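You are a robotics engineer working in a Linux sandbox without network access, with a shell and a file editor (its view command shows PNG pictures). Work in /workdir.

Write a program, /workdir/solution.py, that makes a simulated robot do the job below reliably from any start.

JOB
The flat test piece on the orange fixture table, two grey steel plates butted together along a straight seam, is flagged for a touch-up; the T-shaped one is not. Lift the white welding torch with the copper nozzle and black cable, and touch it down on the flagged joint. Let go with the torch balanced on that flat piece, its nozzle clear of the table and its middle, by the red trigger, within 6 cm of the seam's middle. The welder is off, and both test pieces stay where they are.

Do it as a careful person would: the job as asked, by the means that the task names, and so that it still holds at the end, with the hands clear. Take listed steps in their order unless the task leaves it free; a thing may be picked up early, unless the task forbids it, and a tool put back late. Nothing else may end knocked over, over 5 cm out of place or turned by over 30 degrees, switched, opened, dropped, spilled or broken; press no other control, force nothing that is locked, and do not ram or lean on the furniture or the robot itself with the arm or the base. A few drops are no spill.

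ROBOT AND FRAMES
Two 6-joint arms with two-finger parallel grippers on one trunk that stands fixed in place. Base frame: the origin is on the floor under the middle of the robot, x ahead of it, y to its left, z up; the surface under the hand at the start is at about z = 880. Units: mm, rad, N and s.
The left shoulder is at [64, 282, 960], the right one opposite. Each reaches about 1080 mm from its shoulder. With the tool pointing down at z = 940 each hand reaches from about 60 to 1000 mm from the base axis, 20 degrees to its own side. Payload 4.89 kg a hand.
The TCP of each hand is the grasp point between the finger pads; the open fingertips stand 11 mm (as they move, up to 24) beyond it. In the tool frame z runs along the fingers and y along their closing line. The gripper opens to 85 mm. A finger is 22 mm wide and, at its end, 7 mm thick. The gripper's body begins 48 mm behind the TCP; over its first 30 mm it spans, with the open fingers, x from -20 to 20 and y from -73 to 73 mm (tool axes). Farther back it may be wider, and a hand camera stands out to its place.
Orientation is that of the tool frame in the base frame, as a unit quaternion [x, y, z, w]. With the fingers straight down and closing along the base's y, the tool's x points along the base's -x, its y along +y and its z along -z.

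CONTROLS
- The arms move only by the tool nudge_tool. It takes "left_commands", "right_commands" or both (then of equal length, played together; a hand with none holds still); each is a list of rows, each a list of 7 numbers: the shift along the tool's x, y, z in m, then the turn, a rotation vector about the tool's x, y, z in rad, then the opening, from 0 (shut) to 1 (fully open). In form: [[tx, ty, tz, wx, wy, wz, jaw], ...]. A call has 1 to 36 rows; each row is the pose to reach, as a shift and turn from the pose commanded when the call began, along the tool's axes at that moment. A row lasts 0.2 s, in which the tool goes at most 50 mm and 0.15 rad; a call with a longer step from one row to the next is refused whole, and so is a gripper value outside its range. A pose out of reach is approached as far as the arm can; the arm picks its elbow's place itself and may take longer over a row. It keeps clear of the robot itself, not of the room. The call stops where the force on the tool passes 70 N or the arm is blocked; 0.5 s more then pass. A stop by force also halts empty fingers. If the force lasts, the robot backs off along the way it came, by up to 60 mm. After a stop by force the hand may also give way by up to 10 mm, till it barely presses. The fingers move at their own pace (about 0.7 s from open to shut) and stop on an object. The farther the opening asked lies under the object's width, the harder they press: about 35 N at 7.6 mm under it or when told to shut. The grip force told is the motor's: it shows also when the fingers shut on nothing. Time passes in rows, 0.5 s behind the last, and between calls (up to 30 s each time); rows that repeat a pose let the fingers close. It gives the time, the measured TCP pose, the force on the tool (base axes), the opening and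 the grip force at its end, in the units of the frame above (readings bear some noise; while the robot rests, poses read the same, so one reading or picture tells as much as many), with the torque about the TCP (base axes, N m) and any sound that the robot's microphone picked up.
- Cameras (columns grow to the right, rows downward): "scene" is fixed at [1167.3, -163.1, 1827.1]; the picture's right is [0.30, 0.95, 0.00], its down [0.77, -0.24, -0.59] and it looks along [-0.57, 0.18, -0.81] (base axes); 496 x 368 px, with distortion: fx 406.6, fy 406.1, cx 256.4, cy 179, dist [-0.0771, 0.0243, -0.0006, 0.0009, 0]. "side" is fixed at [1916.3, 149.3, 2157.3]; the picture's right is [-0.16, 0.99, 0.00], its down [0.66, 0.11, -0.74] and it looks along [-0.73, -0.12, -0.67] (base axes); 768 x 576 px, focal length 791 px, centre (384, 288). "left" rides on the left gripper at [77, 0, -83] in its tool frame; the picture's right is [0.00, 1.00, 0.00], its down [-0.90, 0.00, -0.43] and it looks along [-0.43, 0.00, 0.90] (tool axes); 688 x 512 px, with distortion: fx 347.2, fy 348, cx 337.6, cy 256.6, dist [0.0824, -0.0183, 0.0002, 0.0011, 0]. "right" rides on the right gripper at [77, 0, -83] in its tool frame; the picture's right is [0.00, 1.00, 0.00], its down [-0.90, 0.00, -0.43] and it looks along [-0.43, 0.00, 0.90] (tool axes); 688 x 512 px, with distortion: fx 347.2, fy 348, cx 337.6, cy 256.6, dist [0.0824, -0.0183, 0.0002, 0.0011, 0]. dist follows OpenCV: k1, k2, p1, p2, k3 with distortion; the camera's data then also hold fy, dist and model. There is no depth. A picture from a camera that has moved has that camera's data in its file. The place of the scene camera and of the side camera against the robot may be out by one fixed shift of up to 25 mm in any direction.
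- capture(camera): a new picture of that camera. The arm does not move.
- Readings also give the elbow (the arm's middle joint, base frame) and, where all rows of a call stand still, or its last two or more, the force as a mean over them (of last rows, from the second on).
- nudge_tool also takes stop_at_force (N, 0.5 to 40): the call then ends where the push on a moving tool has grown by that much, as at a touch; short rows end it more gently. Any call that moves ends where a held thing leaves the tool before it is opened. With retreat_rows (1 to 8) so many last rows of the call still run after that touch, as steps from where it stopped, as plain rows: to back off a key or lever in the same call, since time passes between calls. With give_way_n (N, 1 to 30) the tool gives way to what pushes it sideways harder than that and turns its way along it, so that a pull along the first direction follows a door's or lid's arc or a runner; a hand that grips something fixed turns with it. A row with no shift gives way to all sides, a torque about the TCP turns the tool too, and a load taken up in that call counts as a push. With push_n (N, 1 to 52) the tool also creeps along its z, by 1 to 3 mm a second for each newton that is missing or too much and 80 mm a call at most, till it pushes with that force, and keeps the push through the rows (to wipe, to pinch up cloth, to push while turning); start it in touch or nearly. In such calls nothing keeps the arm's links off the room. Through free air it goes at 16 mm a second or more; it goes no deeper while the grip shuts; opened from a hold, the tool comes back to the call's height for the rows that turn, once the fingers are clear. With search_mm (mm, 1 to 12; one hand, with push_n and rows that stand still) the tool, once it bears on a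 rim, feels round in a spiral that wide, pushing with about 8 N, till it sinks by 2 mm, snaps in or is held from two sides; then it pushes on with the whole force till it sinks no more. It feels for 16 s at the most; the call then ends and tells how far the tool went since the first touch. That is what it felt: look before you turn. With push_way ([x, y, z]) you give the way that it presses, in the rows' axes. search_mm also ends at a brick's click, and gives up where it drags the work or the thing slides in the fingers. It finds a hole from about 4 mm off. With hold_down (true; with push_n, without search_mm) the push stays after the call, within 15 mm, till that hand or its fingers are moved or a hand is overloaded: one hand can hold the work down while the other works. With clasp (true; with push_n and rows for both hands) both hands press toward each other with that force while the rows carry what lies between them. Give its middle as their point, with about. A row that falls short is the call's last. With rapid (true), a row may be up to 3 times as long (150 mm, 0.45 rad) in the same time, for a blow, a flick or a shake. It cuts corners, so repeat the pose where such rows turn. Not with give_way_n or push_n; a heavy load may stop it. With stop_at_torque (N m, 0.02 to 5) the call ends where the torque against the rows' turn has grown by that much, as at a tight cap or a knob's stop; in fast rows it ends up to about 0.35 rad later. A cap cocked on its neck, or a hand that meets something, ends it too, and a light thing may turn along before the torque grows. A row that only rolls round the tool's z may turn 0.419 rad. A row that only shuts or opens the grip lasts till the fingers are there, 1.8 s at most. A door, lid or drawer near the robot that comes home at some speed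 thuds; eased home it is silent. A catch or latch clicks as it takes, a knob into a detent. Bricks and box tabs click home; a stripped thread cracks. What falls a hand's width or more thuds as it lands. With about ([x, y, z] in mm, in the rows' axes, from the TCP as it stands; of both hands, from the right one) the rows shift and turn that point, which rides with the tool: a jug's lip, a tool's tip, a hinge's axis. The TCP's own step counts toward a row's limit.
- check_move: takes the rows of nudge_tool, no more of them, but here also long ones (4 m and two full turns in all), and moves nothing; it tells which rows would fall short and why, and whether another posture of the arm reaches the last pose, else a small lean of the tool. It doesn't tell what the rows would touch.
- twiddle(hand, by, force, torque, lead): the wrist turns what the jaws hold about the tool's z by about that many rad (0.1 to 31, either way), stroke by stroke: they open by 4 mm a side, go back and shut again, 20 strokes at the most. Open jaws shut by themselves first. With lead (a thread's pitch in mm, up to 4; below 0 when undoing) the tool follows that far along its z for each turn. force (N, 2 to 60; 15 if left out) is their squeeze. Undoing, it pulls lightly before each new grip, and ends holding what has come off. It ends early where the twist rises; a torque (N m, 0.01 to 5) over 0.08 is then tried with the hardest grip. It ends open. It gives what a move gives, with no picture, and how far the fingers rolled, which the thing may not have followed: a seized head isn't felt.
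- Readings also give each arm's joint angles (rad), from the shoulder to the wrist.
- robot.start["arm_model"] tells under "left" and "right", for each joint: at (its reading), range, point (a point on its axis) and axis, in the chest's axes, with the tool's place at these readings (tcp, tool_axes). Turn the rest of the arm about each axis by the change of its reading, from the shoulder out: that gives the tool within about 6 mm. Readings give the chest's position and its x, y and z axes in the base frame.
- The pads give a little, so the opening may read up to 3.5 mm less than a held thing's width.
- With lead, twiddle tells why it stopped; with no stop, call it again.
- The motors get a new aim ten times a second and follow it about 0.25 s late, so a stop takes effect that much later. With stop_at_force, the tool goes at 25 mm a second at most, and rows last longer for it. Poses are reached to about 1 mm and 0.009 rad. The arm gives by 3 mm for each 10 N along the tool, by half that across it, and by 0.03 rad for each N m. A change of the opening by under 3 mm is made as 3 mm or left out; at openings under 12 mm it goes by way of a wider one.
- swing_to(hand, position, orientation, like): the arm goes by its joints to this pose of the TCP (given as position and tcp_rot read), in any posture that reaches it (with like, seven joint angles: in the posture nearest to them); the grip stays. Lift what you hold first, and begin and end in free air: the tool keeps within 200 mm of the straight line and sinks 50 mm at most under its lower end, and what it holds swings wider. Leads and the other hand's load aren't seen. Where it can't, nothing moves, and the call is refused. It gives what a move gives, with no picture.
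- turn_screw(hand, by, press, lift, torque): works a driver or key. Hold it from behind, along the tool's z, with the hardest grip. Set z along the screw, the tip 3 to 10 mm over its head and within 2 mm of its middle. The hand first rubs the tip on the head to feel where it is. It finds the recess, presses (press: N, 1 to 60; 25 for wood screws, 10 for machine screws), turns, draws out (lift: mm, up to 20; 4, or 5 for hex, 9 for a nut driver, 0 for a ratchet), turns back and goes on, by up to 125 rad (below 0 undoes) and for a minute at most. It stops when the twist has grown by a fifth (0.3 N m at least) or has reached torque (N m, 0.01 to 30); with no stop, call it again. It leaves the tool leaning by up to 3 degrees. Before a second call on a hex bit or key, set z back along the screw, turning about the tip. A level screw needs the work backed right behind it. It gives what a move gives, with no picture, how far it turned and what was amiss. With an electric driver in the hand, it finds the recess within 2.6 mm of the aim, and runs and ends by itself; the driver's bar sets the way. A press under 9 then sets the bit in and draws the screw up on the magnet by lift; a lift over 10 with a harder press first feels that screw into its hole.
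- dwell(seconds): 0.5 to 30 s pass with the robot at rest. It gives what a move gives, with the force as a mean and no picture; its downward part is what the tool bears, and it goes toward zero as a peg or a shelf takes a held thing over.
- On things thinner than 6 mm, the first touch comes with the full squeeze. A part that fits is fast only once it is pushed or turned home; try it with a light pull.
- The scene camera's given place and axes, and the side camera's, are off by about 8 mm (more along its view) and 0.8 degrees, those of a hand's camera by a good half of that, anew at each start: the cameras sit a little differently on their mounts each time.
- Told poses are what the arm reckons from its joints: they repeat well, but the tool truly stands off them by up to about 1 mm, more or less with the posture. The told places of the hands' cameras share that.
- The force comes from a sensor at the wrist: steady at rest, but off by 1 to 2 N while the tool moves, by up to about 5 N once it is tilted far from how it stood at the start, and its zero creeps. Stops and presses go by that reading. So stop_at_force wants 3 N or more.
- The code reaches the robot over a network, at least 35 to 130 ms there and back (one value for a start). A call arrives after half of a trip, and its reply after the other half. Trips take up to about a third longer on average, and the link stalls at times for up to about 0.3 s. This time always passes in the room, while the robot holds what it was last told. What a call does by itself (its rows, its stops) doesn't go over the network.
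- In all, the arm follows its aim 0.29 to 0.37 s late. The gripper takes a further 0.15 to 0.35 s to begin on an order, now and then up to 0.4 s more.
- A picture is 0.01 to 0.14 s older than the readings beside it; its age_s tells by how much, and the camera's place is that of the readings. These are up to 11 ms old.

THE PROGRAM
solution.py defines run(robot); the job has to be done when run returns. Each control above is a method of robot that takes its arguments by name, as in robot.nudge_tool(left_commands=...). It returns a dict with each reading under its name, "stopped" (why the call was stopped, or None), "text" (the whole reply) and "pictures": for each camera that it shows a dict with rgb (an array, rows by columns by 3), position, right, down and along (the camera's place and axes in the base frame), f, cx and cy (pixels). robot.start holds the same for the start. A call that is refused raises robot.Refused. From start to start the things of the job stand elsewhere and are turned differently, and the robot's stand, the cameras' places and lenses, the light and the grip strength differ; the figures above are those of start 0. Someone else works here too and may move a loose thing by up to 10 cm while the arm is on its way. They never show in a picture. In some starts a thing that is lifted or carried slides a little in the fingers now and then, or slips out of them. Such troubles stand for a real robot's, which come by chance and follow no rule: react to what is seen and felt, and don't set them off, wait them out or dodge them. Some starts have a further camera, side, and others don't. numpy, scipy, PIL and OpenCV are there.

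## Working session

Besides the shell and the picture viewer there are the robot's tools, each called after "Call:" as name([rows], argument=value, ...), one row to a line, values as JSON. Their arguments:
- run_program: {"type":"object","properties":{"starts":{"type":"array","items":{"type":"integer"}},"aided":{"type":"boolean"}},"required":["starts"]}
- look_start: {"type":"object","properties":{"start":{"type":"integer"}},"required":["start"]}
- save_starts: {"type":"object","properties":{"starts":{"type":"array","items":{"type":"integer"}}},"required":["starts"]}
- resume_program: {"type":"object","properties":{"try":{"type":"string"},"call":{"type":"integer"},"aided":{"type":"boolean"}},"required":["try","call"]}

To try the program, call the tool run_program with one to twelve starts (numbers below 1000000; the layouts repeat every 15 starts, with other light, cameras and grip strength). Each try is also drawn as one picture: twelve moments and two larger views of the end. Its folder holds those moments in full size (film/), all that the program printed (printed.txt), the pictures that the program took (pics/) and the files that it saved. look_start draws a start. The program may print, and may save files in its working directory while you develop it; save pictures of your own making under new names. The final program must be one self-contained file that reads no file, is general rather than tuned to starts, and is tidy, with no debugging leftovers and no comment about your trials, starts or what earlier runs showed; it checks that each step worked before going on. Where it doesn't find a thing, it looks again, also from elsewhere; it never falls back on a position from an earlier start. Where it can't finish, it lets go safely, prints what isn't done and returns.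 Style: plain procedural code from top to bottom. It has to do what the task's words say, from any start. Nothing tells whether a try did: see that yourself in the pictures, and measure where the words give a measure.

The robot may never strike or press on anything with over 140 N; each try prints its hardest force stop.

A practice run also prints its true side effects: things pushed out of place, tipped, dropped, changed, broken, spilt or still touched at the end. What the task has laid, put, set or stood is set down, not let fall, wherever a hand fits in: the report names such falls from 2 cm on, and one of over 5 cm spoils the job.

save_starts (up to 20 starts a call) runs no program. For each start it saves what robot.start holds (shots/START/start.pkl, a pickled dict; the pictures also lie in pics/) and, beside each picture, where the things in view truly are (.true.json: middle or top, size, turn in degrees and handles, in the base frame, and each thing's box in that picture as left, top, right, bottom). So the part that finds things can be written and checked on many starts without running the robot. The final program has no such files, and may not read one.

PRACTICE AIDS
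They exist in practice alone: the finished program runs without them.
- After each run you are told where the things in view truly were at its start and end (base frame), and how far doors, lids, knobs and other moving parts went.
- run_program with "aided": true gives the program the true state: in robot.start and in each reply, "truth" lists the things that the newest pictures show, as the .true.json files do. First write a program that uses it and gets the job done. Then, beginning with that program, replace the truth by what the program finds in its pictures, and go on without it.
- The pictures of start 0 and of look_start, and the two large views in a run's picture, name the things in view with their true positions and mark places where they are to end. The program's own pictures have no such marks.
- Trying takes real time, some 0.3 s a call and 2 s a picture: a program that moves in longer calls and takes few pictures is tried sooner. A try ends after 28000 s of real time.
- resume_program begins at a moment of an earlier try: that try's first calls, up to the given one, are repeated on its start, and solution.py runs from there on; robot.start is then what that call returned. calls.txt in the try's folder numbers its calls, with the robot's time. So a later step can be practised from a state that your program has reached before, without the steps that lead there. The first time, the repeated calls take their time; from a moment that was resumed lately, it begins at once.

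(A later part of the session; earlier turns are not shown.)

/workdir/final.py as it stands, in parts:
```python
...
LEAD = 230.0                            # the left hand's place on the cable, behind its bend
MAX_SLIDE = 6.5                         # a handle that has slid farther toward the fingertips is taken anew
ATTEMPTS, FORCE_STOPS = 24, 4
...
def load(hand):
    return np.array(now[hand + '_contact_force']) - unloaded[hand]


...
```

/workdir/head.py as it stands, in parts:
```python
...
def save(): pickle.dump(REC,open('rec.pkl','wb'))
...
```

```bash
cd /workdir; sed -i 's/MAX_SLIDE = 6.5/MAX_SLIDE = 5.5/' final.py; cat > lay.py <<'EOF'
import pickle,numpy as np,sys,glob
for d in sys.argv[1:]:
  for f in sorted(glob.glob(f'runs/{d}*/rec.pkl')):
    R=pickle.load(open(f,'rb'))
    for i,e in enumerate(R):
        if e.get('tag')=='free_':
            k=max(j for j in range(i) if R[j].get('tag')=='press_'); p=R[k-1]['r']; q=R[i-4]['r']; c=R[i-7]['r']
            print(f[5:-8],'L',np.round(p['left_position']),p['left_contact_force'],'R',p['right_contact_force'],'| let',np.round(c['left_position']),'| R',q['right_contact_force'],q['right_moment'],'|',np.round(R[k]['torch']['ypr']),np.round(e['torch']['H']-R[k]['torch']['H']),np.round(e['torch']['ypr'],1))
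EOF
python3 lay.py 050 047_start1 044_start113 044_start53; cut -c1-200 runs/050_start124/log.txt | grep -e ^cable -e ^press -e ^stage; cut -c1-200 runs/050_start132/log.txt | grep -e ^cable -e ^press -e ^stage
```

```text
050_start114 L [842. 473. 981.] [10.9, 3.2, 11.1] R [-2.8, 3.1, 8.4] | let [846. 481. 995.] | R [0.1, 1.0, 6.0] [0.14, -0.32, -0.29] | [88. -3. 10.] [ 2. -1.  1.] [81.8  0.2 -2.9]
050_start114 L [843. 473. 978.] [17.5, 3.8, 6.6] R [-3.3, 2.2, 4.4] | let [ 852.  484. 1012.] | R [2.5, 0.4, 3.0] [-0.06, -0.36, -0.31] | [89. -0. 11.] [ 2.  0. -1.] [81.8  0.1 -3.4]
050_start124 L [878. 313. 989.] [5.4, -2.6, 25.0] R [2.3, 3.8, 9.6] | let [ 883.  300. 1010.] | R [4.5, 3.5, 9.9] [0.16, -0.3, -0.66] | [64. -1.  9.] [5. 1. 3.] [58.5  3.3  0. ]
050_start124 L [879. 316. 984.] [16.7, 6.7, 11.2] R [0.1, 1.8, 3.5] | let [881. 334. 996.] | R [2.5, 3.6, 3.3] [-0.04, -0.14, -0.16] | [64. -0. 10.] [11. 12. -3.] [64.4 -1.7  0.6]
050_start131 L [916. 495. 977.] [8.0, -0.6, 2.6] R [0.8, 0.7, 9.8] | let [917. 489. 988.] | R [2.4, -0.9, 9.4] [0.22, -0.19, -0.15] | [68.  0. -1.] [ 4. -1.  1.] [64.   1.  -1.7]
050_start131 L [917. 495. 978.] [7.6, -1.8, 3.7] R [-2.4, 1.2, 4.3] | let [ 924.  474. 1003.] | R [2.2, 0.2, 3.5] [0.05, -0.21, -0.4] | [70. -0. -1.] [ 4. -2.  1.] [63.9  0.2 -3.4]
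050_start132 L [974. 410. 990.] [10.6, 8.4, 23.9] R [5.3, 5.4, 7.7] | let [ 974.  404. 1010.] | R [3.1, 1.8, 8.1] [0.17, -0.25, -0.47] | [68.  0.  3.] [3. 1. 0.] [65.1  0.5  0. ]
050_start132 L [976. 408. 984.] [16.3, 5.9, 13.8] R [-0.7, 3.5, 7.3] | let [ 982.  427. 1014.] | R [0.8, 0.0, 5.7] [-0.06, -0.34, -0.04] | [70.  0. 12.] [ 3.  0. -1.] [66.5  0.1 -2.3]
050_start133 L [918. 574. 978.] [7.5, -1.1, 5.8] R [-1.8, 2.8, 8.1] | let [ 924.  559. 1008.] | R [0.1, 0.5, 9.2] [0.07, -0.36, -0.05] | [75. -5. 10.] [ 3. -2.  4.] [70.   1.5  0. ]
050_start133 L [917. 575. 979.] [7.9, 1.7, 7.7] R [-3.4, 3.4, 3.9] | let [ 926.  575. 1007.] | R [2.9, 0.7, 6.3] [-0.06, -0.35, -0.05] | [79. -3.  9.] [ 3. -1.  1.] [70.6  0.5 -2.9]
047_start104 L [921. 412. 989.] [16.9, 4.9, 24.1] R [1.2, 2.9, 9.7] | let [ 929.  409. 1012.] | R [2.6, 1.7, 9.5] [0.06, -0.22, -0.45] | [70. -0.  9.] [4. 1. 0.] [66.5  0.5  0. ]
047_start124 L [876. 316. 974.] [3.9, 0.8, 1.0] R [5.4, 3.3, 10.2] | let [876. 316. 975.] | R [5.7, 3.0, 9.9] [-0.07, -0.19, -0.67] | [64. -0.  7.] [6. 0. 3.] [58.8  3.3  0. ]
044_start113 L [922. 392. 989.] [13.4, 1.1, 20.7] R [5.2, 5.1, 8.7] | let [ 926.  380. 1013.] | R [4.3, 1.1, 7.8] [0.11, -0.14, -0.4] | [69.  0.  7.] [5. 1. 0.] [64.6  0.3 -0. ]
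044_start53 L [930. 382. 984.] [7.0, -1.8, 13.2] R [5.6, 6.0, 7.8] | let [935. 356. 999.] | R [4.1, 3.9, 8.5] [-0.09, -0.16, -0.56] | [67. -0.  7.] [5. 1. 1.] [63.2  1.8 -0. ]
stage  c25 t51 R 363,44,992 w36 F 11.7,0.3,-12.9 T 359,41,977 ypr 26.8,5.4,10.9 clr 74 nz 963 s6 sag14 g27
cable 921,87,992 1.14
press  c48 t92 R 446,27,919 w36 F 2.3,3.8,9.6 L 878,313,989 w16 F 5.4,-2.6,25.0 T 445,23,905 ypr 64.3,-0.6,9.2 clr 27 nz 914 s4 sag14 g28 d 26
stage  c78 t153 R 360,60,990 w36 F 10.2,4.3,-11.4 T 356,57,985 ypr 28.6,14.0,10.4 clr 44 nz 937 s6 sag3 g27
cable 915,238,1073 0.78
press  c103 t197 R 444,22,907 w36 F 0.1,1.8,3.5 L 879,316,984 w17 F 16.7,6.7,11.2 T 443,18,906 ypr 64.2,-0.0,9.8 clr 26 nz 913 s5 sag1 g27 d 27
stage  c25 t51 R 413,44,990 w36 F 13.9,0.8,-11.0 T 414,45,977 ypr 26.6,6.3,9.8 clr 69 nz 959 s0 sag13 g22
cable 971,121,998 1.18
press  c48 t92 R 565,101,919 w37 F 5.3,5.4,7.7 L 974,410,990 w17 F 10.6,8.4,23.9 T 566,103,905 ypr 67.6,0.1,3.4 clr 18 nz 907 s-2 sag14 g22 d 26
stage  c80 t156 R 410,60,991 w36 F 11.0,6.1,-9.6 T 411,61,975 ypr 29.4,6.1,11.6 clr 70 nz 959 s1 sag15 g22
cable 965,341,1007 1.03
press  c102 t194 R 564,98,921 w37 F -0.7,3.5,7.3 L 976,408,984 w18 F 16.3,5.9,13.8 T 566,99,906 ypr 70.2,0.0,11.6 clr 27 nz 914 s-1 sag15 g22 d 26
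```

```bash
cd /workdir; python3 -c "
from PIL import Image
import pickle,glob
out=[]
for d in ('050_start124','050_start132'):
    R=pickle.load(open(f'runs/{d}/rec.pkl','rb')); fs=sorted(glob.glob(f'runs/{d}/pics/*_scene.png'))
    E=[e for e in R if e['call']=='capture' and e['args']['camera']=='scene']; fs=fs[-len(E):]
    out+=[f for f,e in zip(fs,E) if e.get('tag')=='free_']
W=Image.new('RGB',(1500,1100))
for i,f in enumerate(out[:4]): W.paste(Image.open(f).convert('RGB').crop((150,30,496,285)).resize((750,550),Image.LANCZOS),(750*(i%2),550*(i//2)))
W.save('pics/h.png')"
```

```text
(no output)
```

View /workdir/pics/h.png

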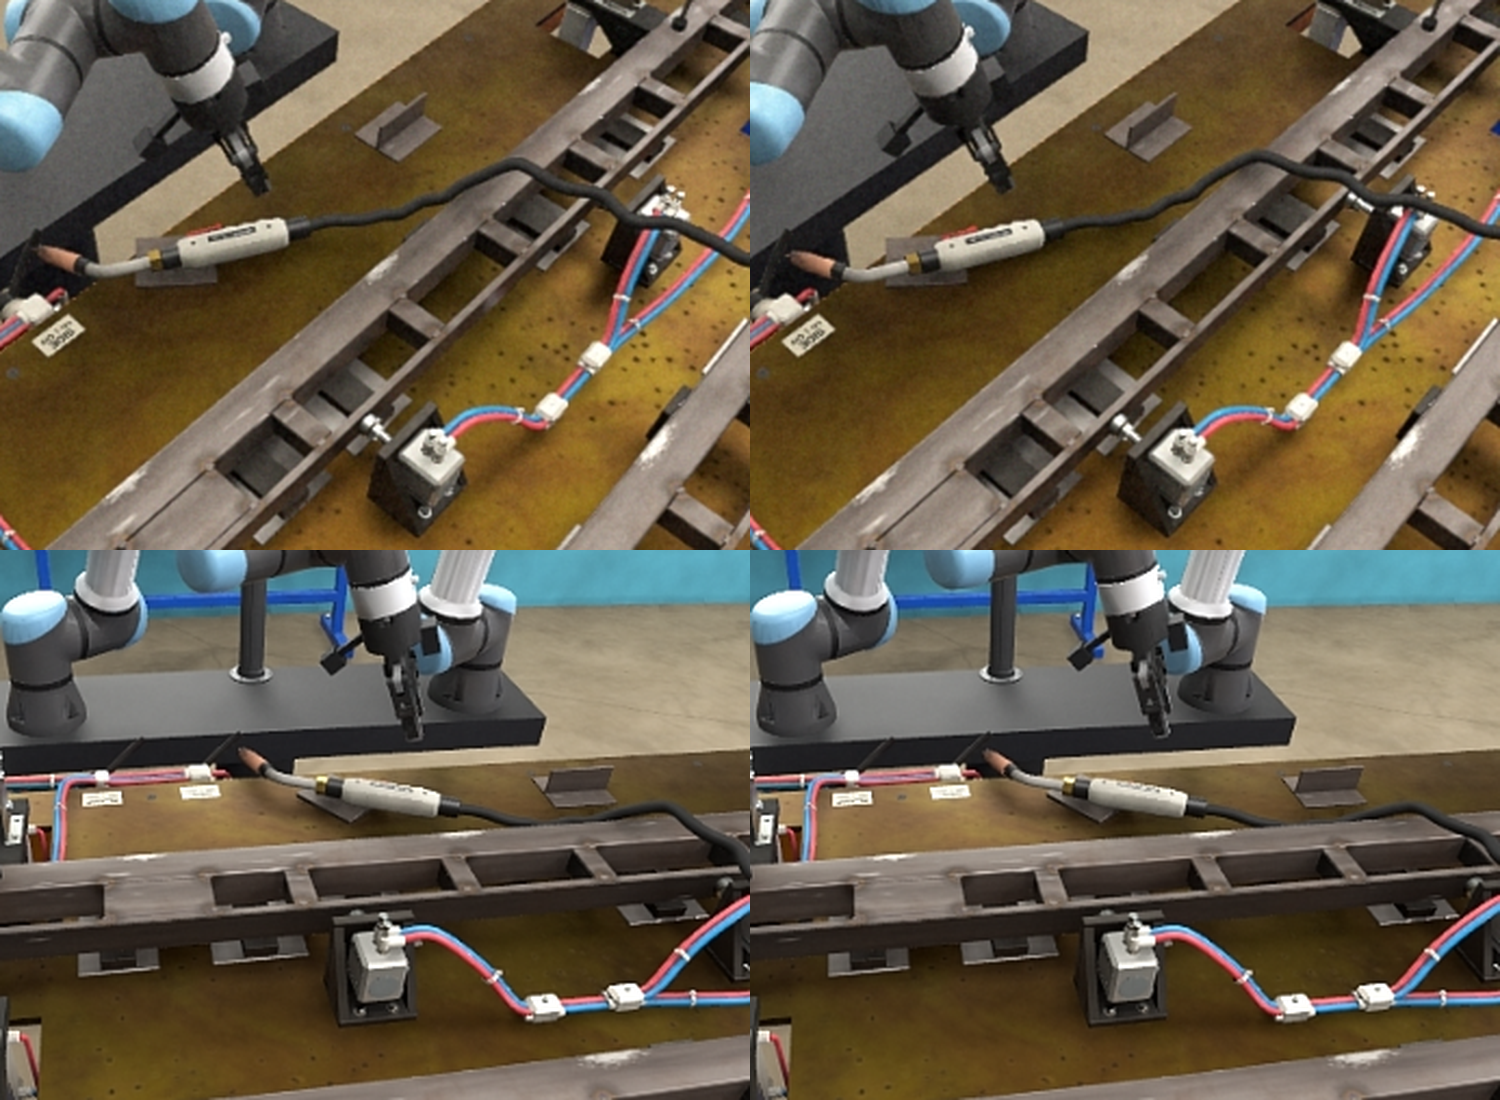

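```bash
cd /workdir && wc final.py && cat final.py
```

```text
  601  4140 30380 final.py
"""Lays the welding torch on the flat test piece: the right hand carries it, the left leads its stiff cable."""
import cv2
import numpy as np
from scipy.ndimage import maximum_filter, median_filter
from scipy.spatial.transform import Rotation

# Lengths are in mm and angles in degrees, in the base frame.
UP = np.array([0.0, 0.0, 1.0])
FLAT = np.array([1.0, 1.0, 0.0])
CAMERA = np.array([77.0, 0.0, -83.0])   # a hand camera's place in the tool frame
TABLE = 880.0
PIECE = (100.0, 80.0)                   # a test piece along and across its seam
PIECE_TOP = TABLE + 8
BEAM_WIDTH, BEAM_TOP = 120.0, TABLE + 70
HANDLE_RADIUS = 16.5
CARRY = TABLE + 130                     # the torch is carried no higher than it takes to clear the fixture
GRIP_PITCH, CABLE_PITCH = 20.0, 26.0    # lean of the hands along the handle and along the cable
LEAD = 230.0                            # the left hand's place on the cable, behind its bend
MAX_SLIDE = 5.5                         # a handle that has slid farther toward the fingertips is taken anew
ATTEMPTS, FORCE_STOPS = 24, 4

# The torch in its own frame: origin in the middle of the handle, x toward the cable, y toward the
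# trigger's side. Each part is a rod: its two ends, its radius and the colour that sets it off.
LIGHT, DARK, RED, COPPER = (0, 0, 1), (-1, 0, 0), (1.5, -1.5, 0), (0.8, -1.6, 0.8)
PARTS = [((-78, 0), (-15, 0), 18.5, LIGHT), ((-5, 0), (50, 0), 17.5, LIGHT), ((62, 0), (80, 0), 13, DARK),
         ((-103, 0), (-87, 0), 15, DARK), ((-170, 0), (-128, 0), 9, LIGHT), ((-204, 18), (-200, 15), 13, DARK),
         ((-244, 53), (-214, 28), 11, COPPER), ((-64, 27), (-27, 27), 4.5, RED)]
# Where along the handle one colour gives way to the next: place, colour, side on which it lies.
BORDERS = [(-83, LIGHT, 1), (58, LIGHT, -1), (-107, DARK, 1)]
TIP, MIDDLE, SEAT = (-259, 65, 0), (-85, 30, 0), (-75, 0, -HANDLE_RADIUS)
UNDERSIDES = [(-250, 57, -12), (-202, 16, -13), (80, 0, -13)]   # of the nozzle, its ring and the tail
SCREWS, SCREW_WIDTH = np.array([(-63.0, 0, 15), (33.0, 0, 15)]), 5.8

now = {}                                                # the robot's latest readings
unloaded = {'left': np.zeros(3), 'right': np.zeros(3)}  # what each wrist read before its fingers shut
gripped_at = np.zeros(2)                                # the right hand's place on the handle as it was gripped


# ---------------------------------------------------------------- frames and motion

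def ahead(yaw):
    return np.array([np.cos(np.radians(yaw)), np.sin(np.radians(yaw)), 0.0])


def aside(yaw):
    return ahead(yaw - 90)


def tool(yaw, pitch=0.0, roll=0.0):
    """Fingers down, closing across yaw; pitch swings their tips along yaw, roll to its right."""
    return Rotation.from_euler('ZXY', [yaw, -roll, 180 - pitch], degrees=True).as_matrix()


def pose(hand):
    return np.array(now[hand + '_position']), Rotation.from_quat(now[hand + '_tcp_rot']).as_matrix()


def hand_yaw(hand):
    closing = pose(hand)[1][:, 1]
    return np.degrees(np.arctan2(-closing[0], closing[1]))


def load(hand):
    return np.array(now[hand + '_contact_force']) - unloaded[hand]


def holds(hand):
    return now[hand + '_gripper_width'] > 10 and now[hand + '_finger_force'] > 5


def travel(robot, step=20.0, stop_at_force=None, **ways):
    """Each hand is given (waypoints, opening) and goes through its waypoints in step with the other."""
    legs = {hand: [pose(hand)] + list(points) for hand, (points, _) in ways.items()}
    track = {hand: [] for hand in ways}
    first_hand = next(iter(ways))
    for i in range(len(legs[first_hand]) - 1):
        shift = {hand: leg[i + 1][0] - leg[i][0] for hand, leg in legs.items()}
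        turn = {hand: Rotation.from_matrix(leg[i][1].T @ leg[i + 1][1]) for hand, leg in legs.items()}
        count = 1 + int(max(max(np.linalg.norm(shift[h]), 330 * turn[h].magnitude()) for h in ways) / step)
        for hand, leg in legs.items():
            track[hand] += [(leg[i][0] + u * shift[hand], leg[i][1] @ (turn[hand] ** u).as_matrix())
                            for u in np.arange(1, count + 1) / count]
    options = {'stop_at_force': stop_at_force} if stop_at_force else {}
    for first in range(0, len(track[first_hand]), 33):
        for hand, (_, opening) in ways.items():
            origin, axes = pose(hand)
            rows = [[*(axes.T @ (p - origin) / 1000), *Rotation.from_matrix(axes.T @ r).as_rotvec(), opening]
                    for p, r in track[hand][first:first + 33]]
            options[hand + '_commands'] = np.array(rows + rows[-1:] * 2).tolist()
        now.update(robot.nudge_tool(**options))
        if now['stopped']:
            raise RuntimeError('a move was ' + now['stopped'])
    for hand, (points, opening) in ways.items():
        if np.linalg.norm(pose(hand)[0] - points[-1][0]) > 25:
            raise RuntimeError(f'the {hand} hand fell short of its aim')
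        if opening == 0 and not holds(hand):
            raise RuntimeError(f'the {hand} hand has lost its hold')


def shift_hand(robot, hand, shift, opening):
    position, axes = pose(hand)
    travel(robot, **{hand: ([(position + shift, axes)], opening)})


def set_jaws(robot, hand, opening):
    """Opens or shuts the fingers where they are and tells the width they come to."""
    now.update(robot.nudge_tool(**{hand + '_commands': [[0, 0, 0, 0, 0, 0, opening]] * 6}))
    return now[hand + '_gripper_width']


def grip(robot, hand, position, axes, widths):
    """Comes in along the fingers and shuts them; lets go again unless they stop between the two widths."""
    travel(robot, step=40, **{hand: ([(position - 60 * axes[:, 2], axes)], 0.72)})
    try:
        travel(robot, stop_at_force=20, **{hand: ([(position, axes)], 0.72)})
    except RuntimeError:
        # A touch just short of the aim is a fingertip on the support: ease off and grip from there.
        if np.linalg.norm(pose(hand)[0] - position) > 16:
            raise
        shift_hand(robot, hand, -4 * axes[:, 2], 0.72)
    unloaded[hand] = np.array(now[hand + '_contact_force'])
    if widths[0] < set_jaws(robot, hand, 0) < widths[1]:
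        return True
    release(robot, hand)
    return False


def release(robot, hand):
    """Opens the hand gently and draws it up off what it held."""
    set_jaws(robot, hand, 0.52)
    set_jaws(robot, hand, 0.7)
    shift_hand(robot, hand, max(60, TABLE + 170 - pose(hand)[0][2]) * UP, 0.7)


def snap(robot, hand):
    now.update(robot.capture(camera=hand))
    return now['pictures'][hand]


def look(robot, hand, eye, axes):
    """Brings the empty hand's camera to eye and takes a picture."""
    travel(robot, step=40, **{hand: ([(eye - axes @ CAMERA, axes)], 1)})
    return snap(robot, hand)


# ---------------------------------------------------------------- reading pictures

def sample(picture, points):
    """Logarithm of the colour at which the picture shows each point; NaN out of view or behind a finger."""
    if 'log' not in picture:
        picture['log'] = np.log(cv2.GaussianBlur(picture['rgb'].astype('f4'), (0, 0), 0.7) + 12)
        v, u = np.indices(picture['rgb'].shape[:2])
        picture['log'][(v > picture['cy'] + 45) & (abs(u - picture['cx']) > 95)] = np.nan
    ray = points - picture['position']
    depth = np.maximum(ray @ picture['along'], 1e-3)
    x, y = (np.clip(ray @ picture[axis] / depth, -1.4, 1.4) for axis in ('right', 'down'))
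    k1, k2, p1, p2, k3 = picture.get('dist', np.zeros(5))
    r2 = x * x + y * y
    gain = 1 + r2 * (k1 + r2 * (k2 + r2 * k3))
    u = (x * gain + 2 * p1 * x * y + p2 * (r2 + 2 * x * x)) * picture['f'] + picture['cx']
    v = (y * gain + p1 * (r2 + 2 * y * y) + 2 * p2 * x * y) * picture.get('fy', picture['f']) + picture['cy']
    u, v = (c.astype('f4').reshape(-1, c.shape[-1]) for c in (u, v))
    colours = cv2.remap(picture['log'], u, v, cv2.INTER_LINEAR, borderValue=(np.nan,) * 3)
    return colours.reshape(points.shape)


def plane(xs, ys, z):
    return np.stack(np.broadcast_arrays(xs[:, None], ys[None, :], float(z)), axis=-1)


def greyness(picture, points):
    """1 on bare steel, 0 on the orange table, a half where the picture doesn't tell."""
    colours = sample(picture, points)
    return np.nan_to_num(np.clip((colours[..., 2] - colours[..., 0] + 0.9) / 0.5, 0, 1), nan=0.5)


def beam_edge_in(picture):
    """The x at which the nearer beam begins, from a picture taken beyond it; None where it doesn't show."""
    xs, ys = picture['position'][0] + np.arange(-320, -40, 2.0), picture['position'][1] + np.arange(30, 180, 3.0)
    steel = np.quantile(greyness(picture, plane(xs, ys, BEAM_TOP)), 0.3, axis=1)
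    rise = np.array([steel[i:i + 15].mean() - steel[i - 20:i].mean() for i in range(20, len(xs) - 15)])
    return xs[20 + rise.argmax()] - 4 if rise.max() > 0.6 else None


def plates_in(picture):
    """The test pieces in the picture, the flattest first: middle and flatness (above 0 for a butt joint)."""
    xs, ys = picture['position'][0] + np.arange(-220, 330, 2.0), picture['position'][1] + np.arange(-400, 400, 2.0)
    grey = greyness(picture, plane(xs, ys, PIECE_TOP))
    patch = plane(np.arange(-80, 81, 2.0), np.arange(-80, 81, 2.0), 0)
    yaws, fits = np.arange(0, 180, 3), []
    for yaw in yaws:
        outside = np.maximum(abs(patch @ ahead(yaw)) - PIECE[0] / 2, abs(patch @ aside(yaw)) - PIECE[1] / 2)
        plate, rim = (outside < 0) & (outside > -12), (outside >= 0) & (outside < 12)
        fits.append(cv2.filter2D(grey, -1, plate / plate.sum() - rim / rim.sum()))
    fit = np.max(fits, axis=0)
    found = []
    for i, j in np.argwhere((fit == maximum_filter(fit, 41)) & (fit > 0.45)):
        middle, yaw = np.array([xs[i], ys[j], PIECE_TOP]), yaws[np.argmax([f[i, j] for f in fits])]
        across = plane(np.arange(-35, 36.0), np.arange(-32, 33.0), 0) @ np.array([ahead(yaw), aside(yaw), UP])
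        profile = np.median(np.nan_to_num(sample(picture, middle + across)[..., 1]), axis=0)
        # A butt joint is an even face with one thin dark line; an upright plate shades a broad band.
        face = median_filter(profile, 11)
        found.append((middle, (face - profile)[26:39].max() - np.ptp(face)))
    return sorted(found, key=lambda plate: -plate[1])


def plate_near(picture, place, distance):
    return next((plate for plate in plates_in(picture) if np.linalg.norm(plate[0] - place) < distance), None)


def torch_axes(poses):
    """A torch pose is x, y, z, yaw, pitch (nozzle down) and roll (trigger up)."""
    return Rotation.from_euler('ZYX', poses[..., 3:] * [1, -1, 1], degrees=True).as_matrix()


def on_torch(torch, points):
    return torch[:3] + np.array(points) @ torch_axes(torch).T


def torch_match(pictures, poses, gap, spacing):
    """How well the torch's outline at each pose is borne out, by colours gap mm to either side of it."""
    centres, directions, radii, colours = [], [], [], []
    for start, end, radius, colour in PARTS:
        start, end = np.array([*start, 0.0]), np.array([*end, 0.0])
        length = np.linalg.norm(end - start)
        count = 1 + int(length / spacing)
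        centres += [start + (end - start) * (i + 0.5) / count for i in range(count)]
        directions += [(end - start) / length] * count
        radii += [radius] * count
        colours += [colour] * count
    places, border_colours, sides = map(np.array, zip(*BORDERS))
    centres += [(place, 0, 0) for place in places]
    directions += [(1, 0, 0)] * len(places)
    axes = torch_axes(poses).transpose(0, 2, 1)
    centres, directions = poses[:, None, :3] + np.array(centres) @ axes, np.array(directions) @ axes
    radii, n = np.array(radii)[:, None], len(radii)
    weights = np.tile([1.0] * n + [n / 12] * len(places), 2)
    total = 0
    for picture in pictures:
        normal = np.cross(directions, centres - picture['position'])
        normal /= np.linalg.norm(normal, axis=-1, keepdims=True)
        front = np.cross(directions, normal)
        steps = []
        for side in (-1, 1):
            inner = sample(picture, centres[:, :n] + side * normal[:, :n] * np.maximum(radii - gap, 0))
            outer = sample(picture, centres[:, :n] + side * normal[:, :n] * (radii + gap))
            steps.append(((inner - outer) * colours).sum(-1))
            face = centres[:, n:] + 13 * front[:, n:] + 5 * side * normal[:, n:]
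            reach = directions[:, n:] * sides[:, None] * gap
            steps.append(((sample(picture, face + reach) - sample(picture, face - reach)) * border_colours).sum(-1))
        total = total + np.nan_to_num(np.tanh(1.5 * np.concatenate(steps, axis=1))) @ weights / weights.sum()
    return total / len(pictures)


def fit_torch(pictures, guess, spread):
    """Narrows a cloud of poses around the guess down to the best match; gives that pose and its match."""
    rng = np.random.default_rng(0)
    mean, cover = np.array(guess, float), np.diag(np.square(spread))
    for gap in np.geomspace(7, 1.5, 16):
        poses = rng.multivariate_normal(mean, cover, 400)
        best = poses[np.argsort(torch_match(pictures, poses, gap, 7))[-40:]]
        cover = 0.35 * cover + 0.65 * (best - mean).T @ (best - mean) / len(best)
        mean = best.mean(axis=0)
    return mean, torch_match(pictures, mean[None], 3, 7)[0]


def torch_in(pictures):
    """The torch's pose from a search around the light spots of the pictures, and its match."""
    spots = []
    for z in TABLE + np.array([20, 55, 90]):
        grid = plane(np.arange(300, 1150, 3.0), np.arange(-500, 550, 3.0), z)
        blue = [np.nan_to_num(sample(picture, grid)[..., 2], nan=4) for picture in pictures]
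        light = np.mean([cv2.blur(b, (9, 9)) - cv2.blur(b, (31, 31)) for b in blue], axis=0)[::3, ::3]
        spots += list(grid[::3, ::3][light >= np.sort(light, axis=None)[-250]])
    poses = np.array([[*spot, yaw, 0, 0] for spot in spots for yaw in range(-40, 160, 5)])
    match = np.concatenate([torch_match(pictures, part, 8, 25) for part in np.array_split(poses, 10)])
    fits = []
    for _ in range(4):
        guess = poses[match.argmax()]
        fits.append(fit_torch(pictures, guess, [8, 8, 14, 3, 4, 8]))
        match[np.linalg.norm(poses[:, :2] - guess[:2], axis=1) < 40] = -1
    return max(fits, key=lambda fit: fit[1])


def screw_in(picture, patch):
    """The points of a patch with 0.2 mm spacing that a dark screw head covers; none where no head shows."""
    light = np.exp(np.nan_to_num(sample(picture, patch)[..., 1]))
    soft = cv2.blur(light, (11, 11))
    ring = np.min([np.roll(soft, (28 * ahead(a)[:2]).round().astype(int), (0, 1)) for a in range(0, 360, 30)], axis=0)
    spot = np.pad((ring - soft)[28:-28, 28:-28], 28)
    peak = np.unravel_index(spot.argmax(), spot.shape)
    blobs = cv2.connectedComponents((light < soft[peak] + spot[peak] / 2).astype('u1'))[1]
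    return patch[(blobs == blobs[peak]) & (spot[peak] > 30)]


def cable_in(pictures, xs, ys, zs):
    """Follows a dark round cable along x through the given box: its points, and how clearly they show."""
< truncated lines 300-307 >
...-3, 4)], axis=0)
            clear[..., k] += np.nan_to_num(np.tanh(flank - core) - 0.5 * np.clip(tint - 0.15, 0, 0.3))
    best = [clear[0]]
    for layer in clear[1:]:
        best.append(layer + np.maximum(maximum_filter(best[-1], (5, 1)), maximum_filter(best[-1], (5, 3)) - 0.15))
    js, ks = np.indices(clear[0].shape)
    j, k = np.unravel_index(best[-1].argmax(), js.shape)
    points, seen = [], []
    for i in reversed(range(len(xs))):
        near = np.where((abs(js - j) <= 2) & (abs(ks - k) <= 1), best[i] - 0.15 * (ks != k), -np.inf)
        j, k = np.unravel_index(near.argmax(), js.shape)
        points.append((xs[i], ys[j], zs[k]))
        seen.append(clear[i, j, k])
    return np.array(points), np.mean(seen)


# ---------------------------------------------------------------- finding things

def find_beam(robot):
    for eye in ((830, -430, 1220), (830, -250, 1220), (740, -330, 1230)):
        edge = beam_edge_in(look(robot, 'right', eye, tool(85)))
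        if edge is not None:
            return edge
    raise RuntimeError('the beam was not found')


def find_piece(robot):
    """Middle of the flat piece's seam. Close looks from opposite sides cancel the camera's own offset."""
    for eye in ((430, 110, 1280), (540, 260, 1280), (400, -20, 1300), (420, 420, 1300)):
        for place, _ in plates_in(look(robot, 'left', eye, tool(0, -10))):
            close = [plate_near(look(robot, 'left', place + [-40, 0, 290] - 70 * ahead(yaw), tool(yaw)), place, 40)
                     for yaw in (85, -85)]
            if all(close) and close[0][1] + close[1][1] > 0:
                return (close[0][0] + close[1][0]) / 2
    raise RuntimeError('the flat test piece was not found')


def piece_again(robot, piece):
    """Looks past the held torch to see whether the piece was moved meanwhile; gives its place."""
    for dx, dy in ((-40, 260), (40, 330)):
        eye = (piece[0] + dx, max(piece[1] + dy / 2, pose('right')[0][1] + dy), 1280)
        plate = plate_near(look(robot, 'left', eye, tool(0, -5)), piece, 130)
        if plate and np.linalg.norm(plate[0] - piece) < 20:
            break
        if plate and plate[1] > -0.05:
            return plate[0]
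    return piece


def find_torch(robot, last_held):
    """The torch's pose, from pairs of views along the table; first those near where it was last held, if it was."""
    stations = [(765, -400), (620, -250), (480, -250), (520, -20), (700, -100), (560, 150)]
    if last_held is not None:
        stations.sort(key=lambda station: np.linalg.norm(last_held[:2] - [0, 200] - station))
    for x, y in stations:
        torch, match = torch_in([look(robot, 'right', (x + dx, y - dx / 2, 1225), tool(85)) for dx in (65, -65)])
        if match > 0.33:
            return torch
    raise RuntimeError('the torch was not found')


# ---------------------------------------------------------------- taking up torch and cable

def carrying(position, yaw, pitch=-3.5):
    """The right hand's pose with the handle at position, pitched against the nozzle's droop.
    Far out, the wrist leans back to stay in reach."""
    stretch = np.hypot(position[0] - 60, position[1] + 420) + 0.25 * (position[2] - TABLE)
    return position, tool(yaw, GRIP_PITCH + pitch, np.clip((stretch - 925) / 4, 0, 12))


def to_bend(yaw):
    """From the handle to the set bend in the cable, which a resting torch has on top of a beam."""
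    return 340 * ahead(yaw) + 58 * aside(yaw)


def place_on_handle(robot):
    """How far toward the cable and above the axis the right hand has the handle; NaN where its screws don't show.
    The camera's own offset is in this, so only changes count."""
    picture = snap(robot, 'right')
    position, axes = pose('right')
    axes = axes @ tool(0, GRIP_PITCH - 8).T
    patches = [screw - 14 * UP + plane(np.arange(-span, span, 0.2), np.arange(-18, 18, 0.2), 0)
               for screw, span in zip(SCREWS, (28, 55))]
    heads = [screw_in(picture, position + patch @ axes.T) for patch in patches]
    if not all(100 < len(head) < 3000 for head in heads):
        return np.full(2, np.nan)
    # The front head's width gives its distance; the rear one lies on its line of sight, a known way behind it.
    front, sight = (head.mean(axis=0) - picture['position'] for head in heads)
    front, sight = front * SCREW_WIDTH / (4 * np.std(heads[0] @ axes[:, 1])), sight / np.linalg.norm(sight)
    apart = np.linalg.norm(SCREWS[1] - SCREWS[0])
    rear = sight * (front @ sight + np.sqrt(apart ** 2 - front @ front + (front @ sight) ** 2))
    along, hand = (rear - front) / apart, position - picture['position'] - front
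    return SCREWS[0, ::2] + [hand @ along, hand @ np.cross(along, axes[:, 1])]


def slide(robot):
    """How far the right hand's place on the handle has moved, toward the cable and upward, since it was gripped."""
    return np.nan_to_num(place_on_handle(robot) - gripped_at)


def pick_up(robot, torch, edge):
    """Takes the torch by its handle, behind the trigger, after a last look from close by, and lifts it."""
    yaw = torch[3]
    eye = torch[:3] - 150 * ahead(yaw) - 30 * aside(yaw) + 200 * UP
    picture = look(robot, 'right', eye, carrying(eye + 60 * aside(yaw), yaw, -15)[1])
    torch, match = fit_torch([picture], torch, [12, 12, 0, 4, 0, 4])
    if match < 0.4:
        raise RuntimeError('the torch is no longer where it was seen')
    # Gripped with a sideways lean, the torch turns its bent neck upward when the hand comes upright.
    yaw, lean = torch[3], (GRIP_PITCH + torch[4], 10)
    place = torch[:3] + 2 * ahead(yaw) + 8 * UP
    if not grip(robot, 'right', place, tool(yaw, *lean), (30, 44)):
        raise RuntimeError('the fingers missed the handle')
    gripped_at[:] = place_on_handle(robot)
    # The nozzle droops as the handle rises: bring it away from the beam, so that it can't hook under it.
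    tip = on_torch(torch, TIP)
    if torch[0] > edge + BEAM_WIDTH and tip[2] < BEAM_TOP - 10:
        away = np.clip(edge + BEAM_WIDTH + 38 - tip[0], 0, 45)
        yaw, place = yaw + away / 7, place + [away / 3, 0, 0]
    above = np.array([place[0] - 10, place[1], max(CARRY, place[2] + 40)])
    travel(robot, right=([(place + rise * UP, tool(yaw, *lean)) for rise in (10, 45)] + [carrying(above, yaw)], 0))


def bear_down(robot):
    """Lowers the right hand till what lies under the torch carries it, and a little more."""
    for _ in range(40):
        missing = 6 - load('right')[2]
        if missing < 2.5:
            return
        shift_hand(robot, 'right', -min(0.4 * missing, 6) * UP, 0)
    raise RuntimeError('the torch met nothing to rest on')


def set_aside(robot, edge):
    """Lays the torch across the nearer beam, where it can be taken anew, and lets go."""
    position, axes = pose('right')
    travel(robot, right=([(position * FLAT + CARRY * UP, axes), carrying(np.array([edge + 70, 35, CARRY]), 33)], 0))
    bear_down(robot)
    release(robot, 'right')


def draw_back(robot, edge):
    """Turns the torch into line with its cable, then pulls the cable in over the beams to the left hand's reach."""
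    start_yaw = hand_yaw('right')
    bend = pose('right')[0] + to_bend(start_yaw)
    end = np.array([min(edge - 252, 410), np.clip(bend[1] - 210, 40, 60), TABLE + 110])
    turned = np.array([bend[0] + 25, end[1] + to_bend(29)[1], 0])
    way = []
    for u in np.arange(1, 6) / 5:
        yaw = start_yaw + (33 - start_yaw) * u
        way.append(carrying((bend + (turned - bend) * u - to_bend(yaw)) * FLAT + CARRY * UP, yaw))
    travel(robot, right=(way, 0))
    if way[-1][0][0] > edge and slide(robot)[1] > MAX_SLIDE:
        set_aside(robot, edge)
        raise RuntimeError('the torch slid in the fingers')
    travel(robot, right=([carrying((way[-1][0] + end) / 2 * FLAT + CARRY * UP, 30), carrying(end, 29, 0)], 0))


def take_cable(robot):
    """The left hand grips the cable LEAD mm behind its bend."""
    x, y, _ = pose('right')[0] + to_bend(hand_yaw('right')) + [LEAD, 0, 0]
    pictures = []
    for sideways in ((110, 0), (220,), (330, -60)):
        pictures += [look(robot, 'left', (x - 215, y + dy, TABLE + 300), tool(0, CABLE_PITCH)) for dy in sideways]
        points, clear = cable_in(pictures, np.arange(x - 120, x + 41, 4.0), np.arange(y - 130, y + 330, 2.0),
                                 TABLE + np.arange(70, 210, 3.0))
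        near = points[abs(points[:, 0] - x) <= 30]
        slope, place = np.polyfit(near[:, 0] - x, near, 1)
        axes = tool(np.degrees(np.arctan(slope[1])), CABLE_PITCH)
        if clear > 0.75 and grip(robot, 'left', place + 2 * UP, axes, (12, 26)):
            return
    raise RuntimeError('the cable was not caught')


# ---------------------------------------------------------------- laying the torch down

def resting_place(piece, edge):
    """The handle's place and yaw that put the torch's weight over the piece and the cable's bend on the beam."""
    side = min(13, edge - 69 - piece[0])
    yaw = np.degrees(np.arccos(np.clip((edge - 13 - piece[0] - side) / 355, 0, 0.7))) + 7
    return piece + 75 * ahead(yaw) + side * aside(yaw), yaw


def swing_over(robot, handle, yaw):
    """Both hands swing torch and cable across, a little past their places. Then the left feeds the cable back
    and low over the beam, where it lies slack instead of arching up and tipping the torch on to its nozzle."""
    leftward = np.clip((handle[1] - 130) / 210, 0, 1)
    over = np.array([handle[0] - 10 - 30 * leftward, min(handle[1] + 120 - 30 * leftward, 420), CARRY])
    cable_yaw = 32 - 24 * leftward
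    start, start_yaw, lead_yaw = pose('right')[0], hand_yaw('right'), hand_yaw('left')
    lead_from, lead_to = pose('left')[0] - start - to_bend(start_yaw), 0.97 * LEAD * ahead(cable_yaw) + 50 * UP
    right, left = [], []
    for u in np.arange(1, 7) / 6:
        share = np.array([u, u, min(1, 2.5 * u)])
        place, turn = start + (over - start) * share, start_yaw + (yaw - 9 - start_yaw) * u
        right.append((place, tool(turn, GRIP_PITCH)))
        left.append((place + to_bend(turn) + lead_from + (lead_to - lead_from) * share,
                     tool(lead_yaw + (cable_yaw + 13 - lead_yaw) * u, CABLE_PITCH + 5 * u)))
    travel(robot, right=(right, 0), left=(left, 0))
    place, axes = handle + (2 + np.clip(slide(robot)[0], -20, 20)) * ahead(yaw) + 48 * UP, tool(yaw, GRIP_PITCH)
    lead = (handle + to_bend(yaw) + 1.04 * LEAD * ahead(3)) * FLAT + (BEAM_TOP + 27) * UP
    lead_axes = tool(3, CABLE_PITCH - 9, 17 * leftward - 12)
    travel(robot, right=([(place + 20 * UP, axes)], 0), left=([(lead + 25 * UP, lead_axes)], 0))
    travel(robot, step=8, right=([(place, axes)], 0), left=([(lead, lead_axes)], 0))


def let_cable_go(robot):
    """Follows the cable's sideways pull till it is slack, so that it doesn't spring, lets go and moves aside."""
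    yaw = hand_yaw('left')
    at_cable = holds('left') or pose('left')[0][2] < TABLE + 200 or load('left')[2] < -3
    if holds('left'):
        for _ in range(4):
            pull = load('left') @ ahead(yaw) * ahead(yaw)
            sideways = load('left') - pull
            if np.linalg.norm(sideways) < 2:
                break
            shift_hand(robot, 'left', np.clip(5 * sideways, -20, 20) + 0.5 * pull, 0)
        set_jaws(robot, 'left', 0.52)
    if at_cable:
        set_jaws(robot, 'left', 1)
        above = pose('left')[0] * FLAT + (TABLE + 230) * UP
        # The cable can catch behind a finger pad: tip the hand to shed it, till its weight is no longer felt.
        for roll in (25, 50, -40):
            travel(robot, left=([(above, tool(yaw, CABLE_PITCH, lean)) for lean in (roll, 20)], 1))
            if load('left')[2] > -3:
                break
        else:
            raise RuntimeError('the cable hangs on the left hand')
    travel(robot, step=40, left=([(np.array([600, 620, 1200]), tool(0))], 1))


def check_rest(robot, piece):
    """Looks at the torch just let go: where the piece is now, and what is wrong with the way it lies, or None."""
    handle, yaw = pose('right')[0] * FLAT, hand_yaw('right')
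    eye = handle - 100 * ahead(yaw) + (TABLE + 245) * UP
    pictures = [look(robot, 'right', eye - back * aside(yaw), tool(yaw - 90)) for back in (30, 130)]
    torch, match = fit_torch(pictures, [*handle[:2], PIECE_TOP + HANDLE_RADIUS, yaw, 0, 0], [12, 12, 5, 5, 2, 6])
    plate = plate_near(pictures[0], piece, 120) or plate_near(pictures[1], piece, 120)
    if match < 0.3 or plate is None:
        return piece, 'the torch is not seen on the flat piece'
    middle, seat = on_torch(torch, [MIDDLE, SEAT])
    if np.linalg.norm((middle - plate[0])[:2]) > 52 or np.linalg.norm((seat - plate[0])[:2]) > 38:
        return plate[0], 'the torch lies too far from the seam'
    if on_torch(torch, UNDERSIDES)[:, 2].min() - seat[2] < TABLE - PIECE_TOP:
        return piece, 'the torch touches the table'
    return piece, None


def withdraw_right(robot):
    """Takes the empty right hand up and, to stay in reach, a little back."""
    position, axes = pose('right')
    rise = max(0, TABLE + 230 - position[2])
    travel(robot, right=([(position + rise / 3 * UP, axes), (position + [-rise / 2, 0, rise], axes)], 0.7))


def run(robot):
    now.update(robot.start)
    edge = piece = last_held = height_error = None
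    faults = []
    while len(faults) < ATTEMPTS and sum('force' in fault for fault in faults) < FORCE_STOPS:
        try:
            if edge is None:
                edge = find_beam(robot)
            if piece is None:
                piece = find_piece(robot)
            let_cable_go(robot)
            if not holds('right'):
                withdraw_right(robot)
                torch = find_torch(robot, last_held)
                if height_error is None:
                    # At first the torch lies on the table, which tells how far the camera's heights are out.
                    height_error = np.clip(torch[2] - TABLE - HANDLE_RADIUS, -20, 20)
                torch[2] -= height_error
                pick_up(robot, torch, edge)
            draw_back(robot, edge)
            piece = piece_again(robot, piece)
            take_cable(robot)
            swing_over(robot, *resting_place(piece, edge))
            bear_down(robot)
            let_cable_go(robot)
            release(robot, 'right')
            piece, fault = check_rest(robot, piece)
            if fault is None:
                withdraw_right(robot)
                return
        except (RuntimeError, robot.Refused) as trouble:
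            fault = str(trouble)
        faults.append(fault)
        last_held = pose('right')[0]
    print('Not done: the torch is not resting on the flat piece as asked, since', faults[-1])
    try:
        let_cable_go(robot)
        if holds('right'):
            set_aside(robot, edge)
        withdraw_right(robot)
    except (RuntimeError, robot.Refused) as trouble:
        print('Not done: the hands are not clear, since', trouble)
```

```bash
cd /workdir && sed -n 296,310p final.py && awk 'length>120{print FILENAME": "FNR": "length}' final.py; python3 -m pyflakes final.py 2>&1 | head; for n in $(grep -oE '^[A-Z_, ]+ =' final.py | tr -d '=,' ); do c=$(grep -cw $n final.py); echo -n "$n:$c "; done; echo; cat mk.sh; cp final.py solution.py
```

```text
def cable_in(pictures, xs, ys, zs):
    """Follows a dark round cable along x through the given box: its points, and how clearly they show."""
    clear = np.zeros((len(xs), len(ys), len(zs)))
    for picture in pictures:
        for k, z in enumerate(zs):
            colours = sample(picture, plane(xs, ys, z))
            tint = 1 - np.exp(-np.ptp(colours, axis=-1))
            shade = colours.max(axis=-1) + 1.5 * tint
            flank = np.minimum(np.roll(shade, 7, axis=1), np.roll(shade, -7, axis=1))
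            core = np.mean([np.roll(shade, i, axis=1) for i in range(-3, 4)], axis=0)
            clear[..., k] += np.nan_to_num(np.tanh(flank - core) - 0.5 * np.clip(tint - 0.15, 0, 0.3))
    best = [clear[0]]
    for layer in clear[1:]:
        best.append(layer + np.maximum(maximum_filter(best[-1], (5, 1)), maximum_filter(best[-1], (5, 3)) - 0.15))
    js, ks = np.indices(clear[0].shape)
python3.13: No module named pyflakes
UP:19 FLAT:7 CAMERA:2 TABLE:16 PIECE:2 PIECE_TOP:5 BEAM_WIDTH:3 BEAM_TOP:4 HANDLE_RADIUS:4 CARRY:6 GRIP_PITCH:6 CABLE_PITCH:6 LEAD:5 MAX_SLIDE:2 ATTEMPTS:2 FORCE_STOPS:2 LIGHT:4 DARK:4 RED:2 COPPER:2 PARTS:2 BORDERS:2 TIP:2 MIDDLE:2 SEAT:2 UNDERSIDES:2 SCREWS:4 SCREW_WIDTH:2 
cat final.py dev2.py > solution.py; [ -n "$1" ] && echo "$1" >> solution.py; python3 -c "import ast;ast.parse(open('solution.py').read())"
```

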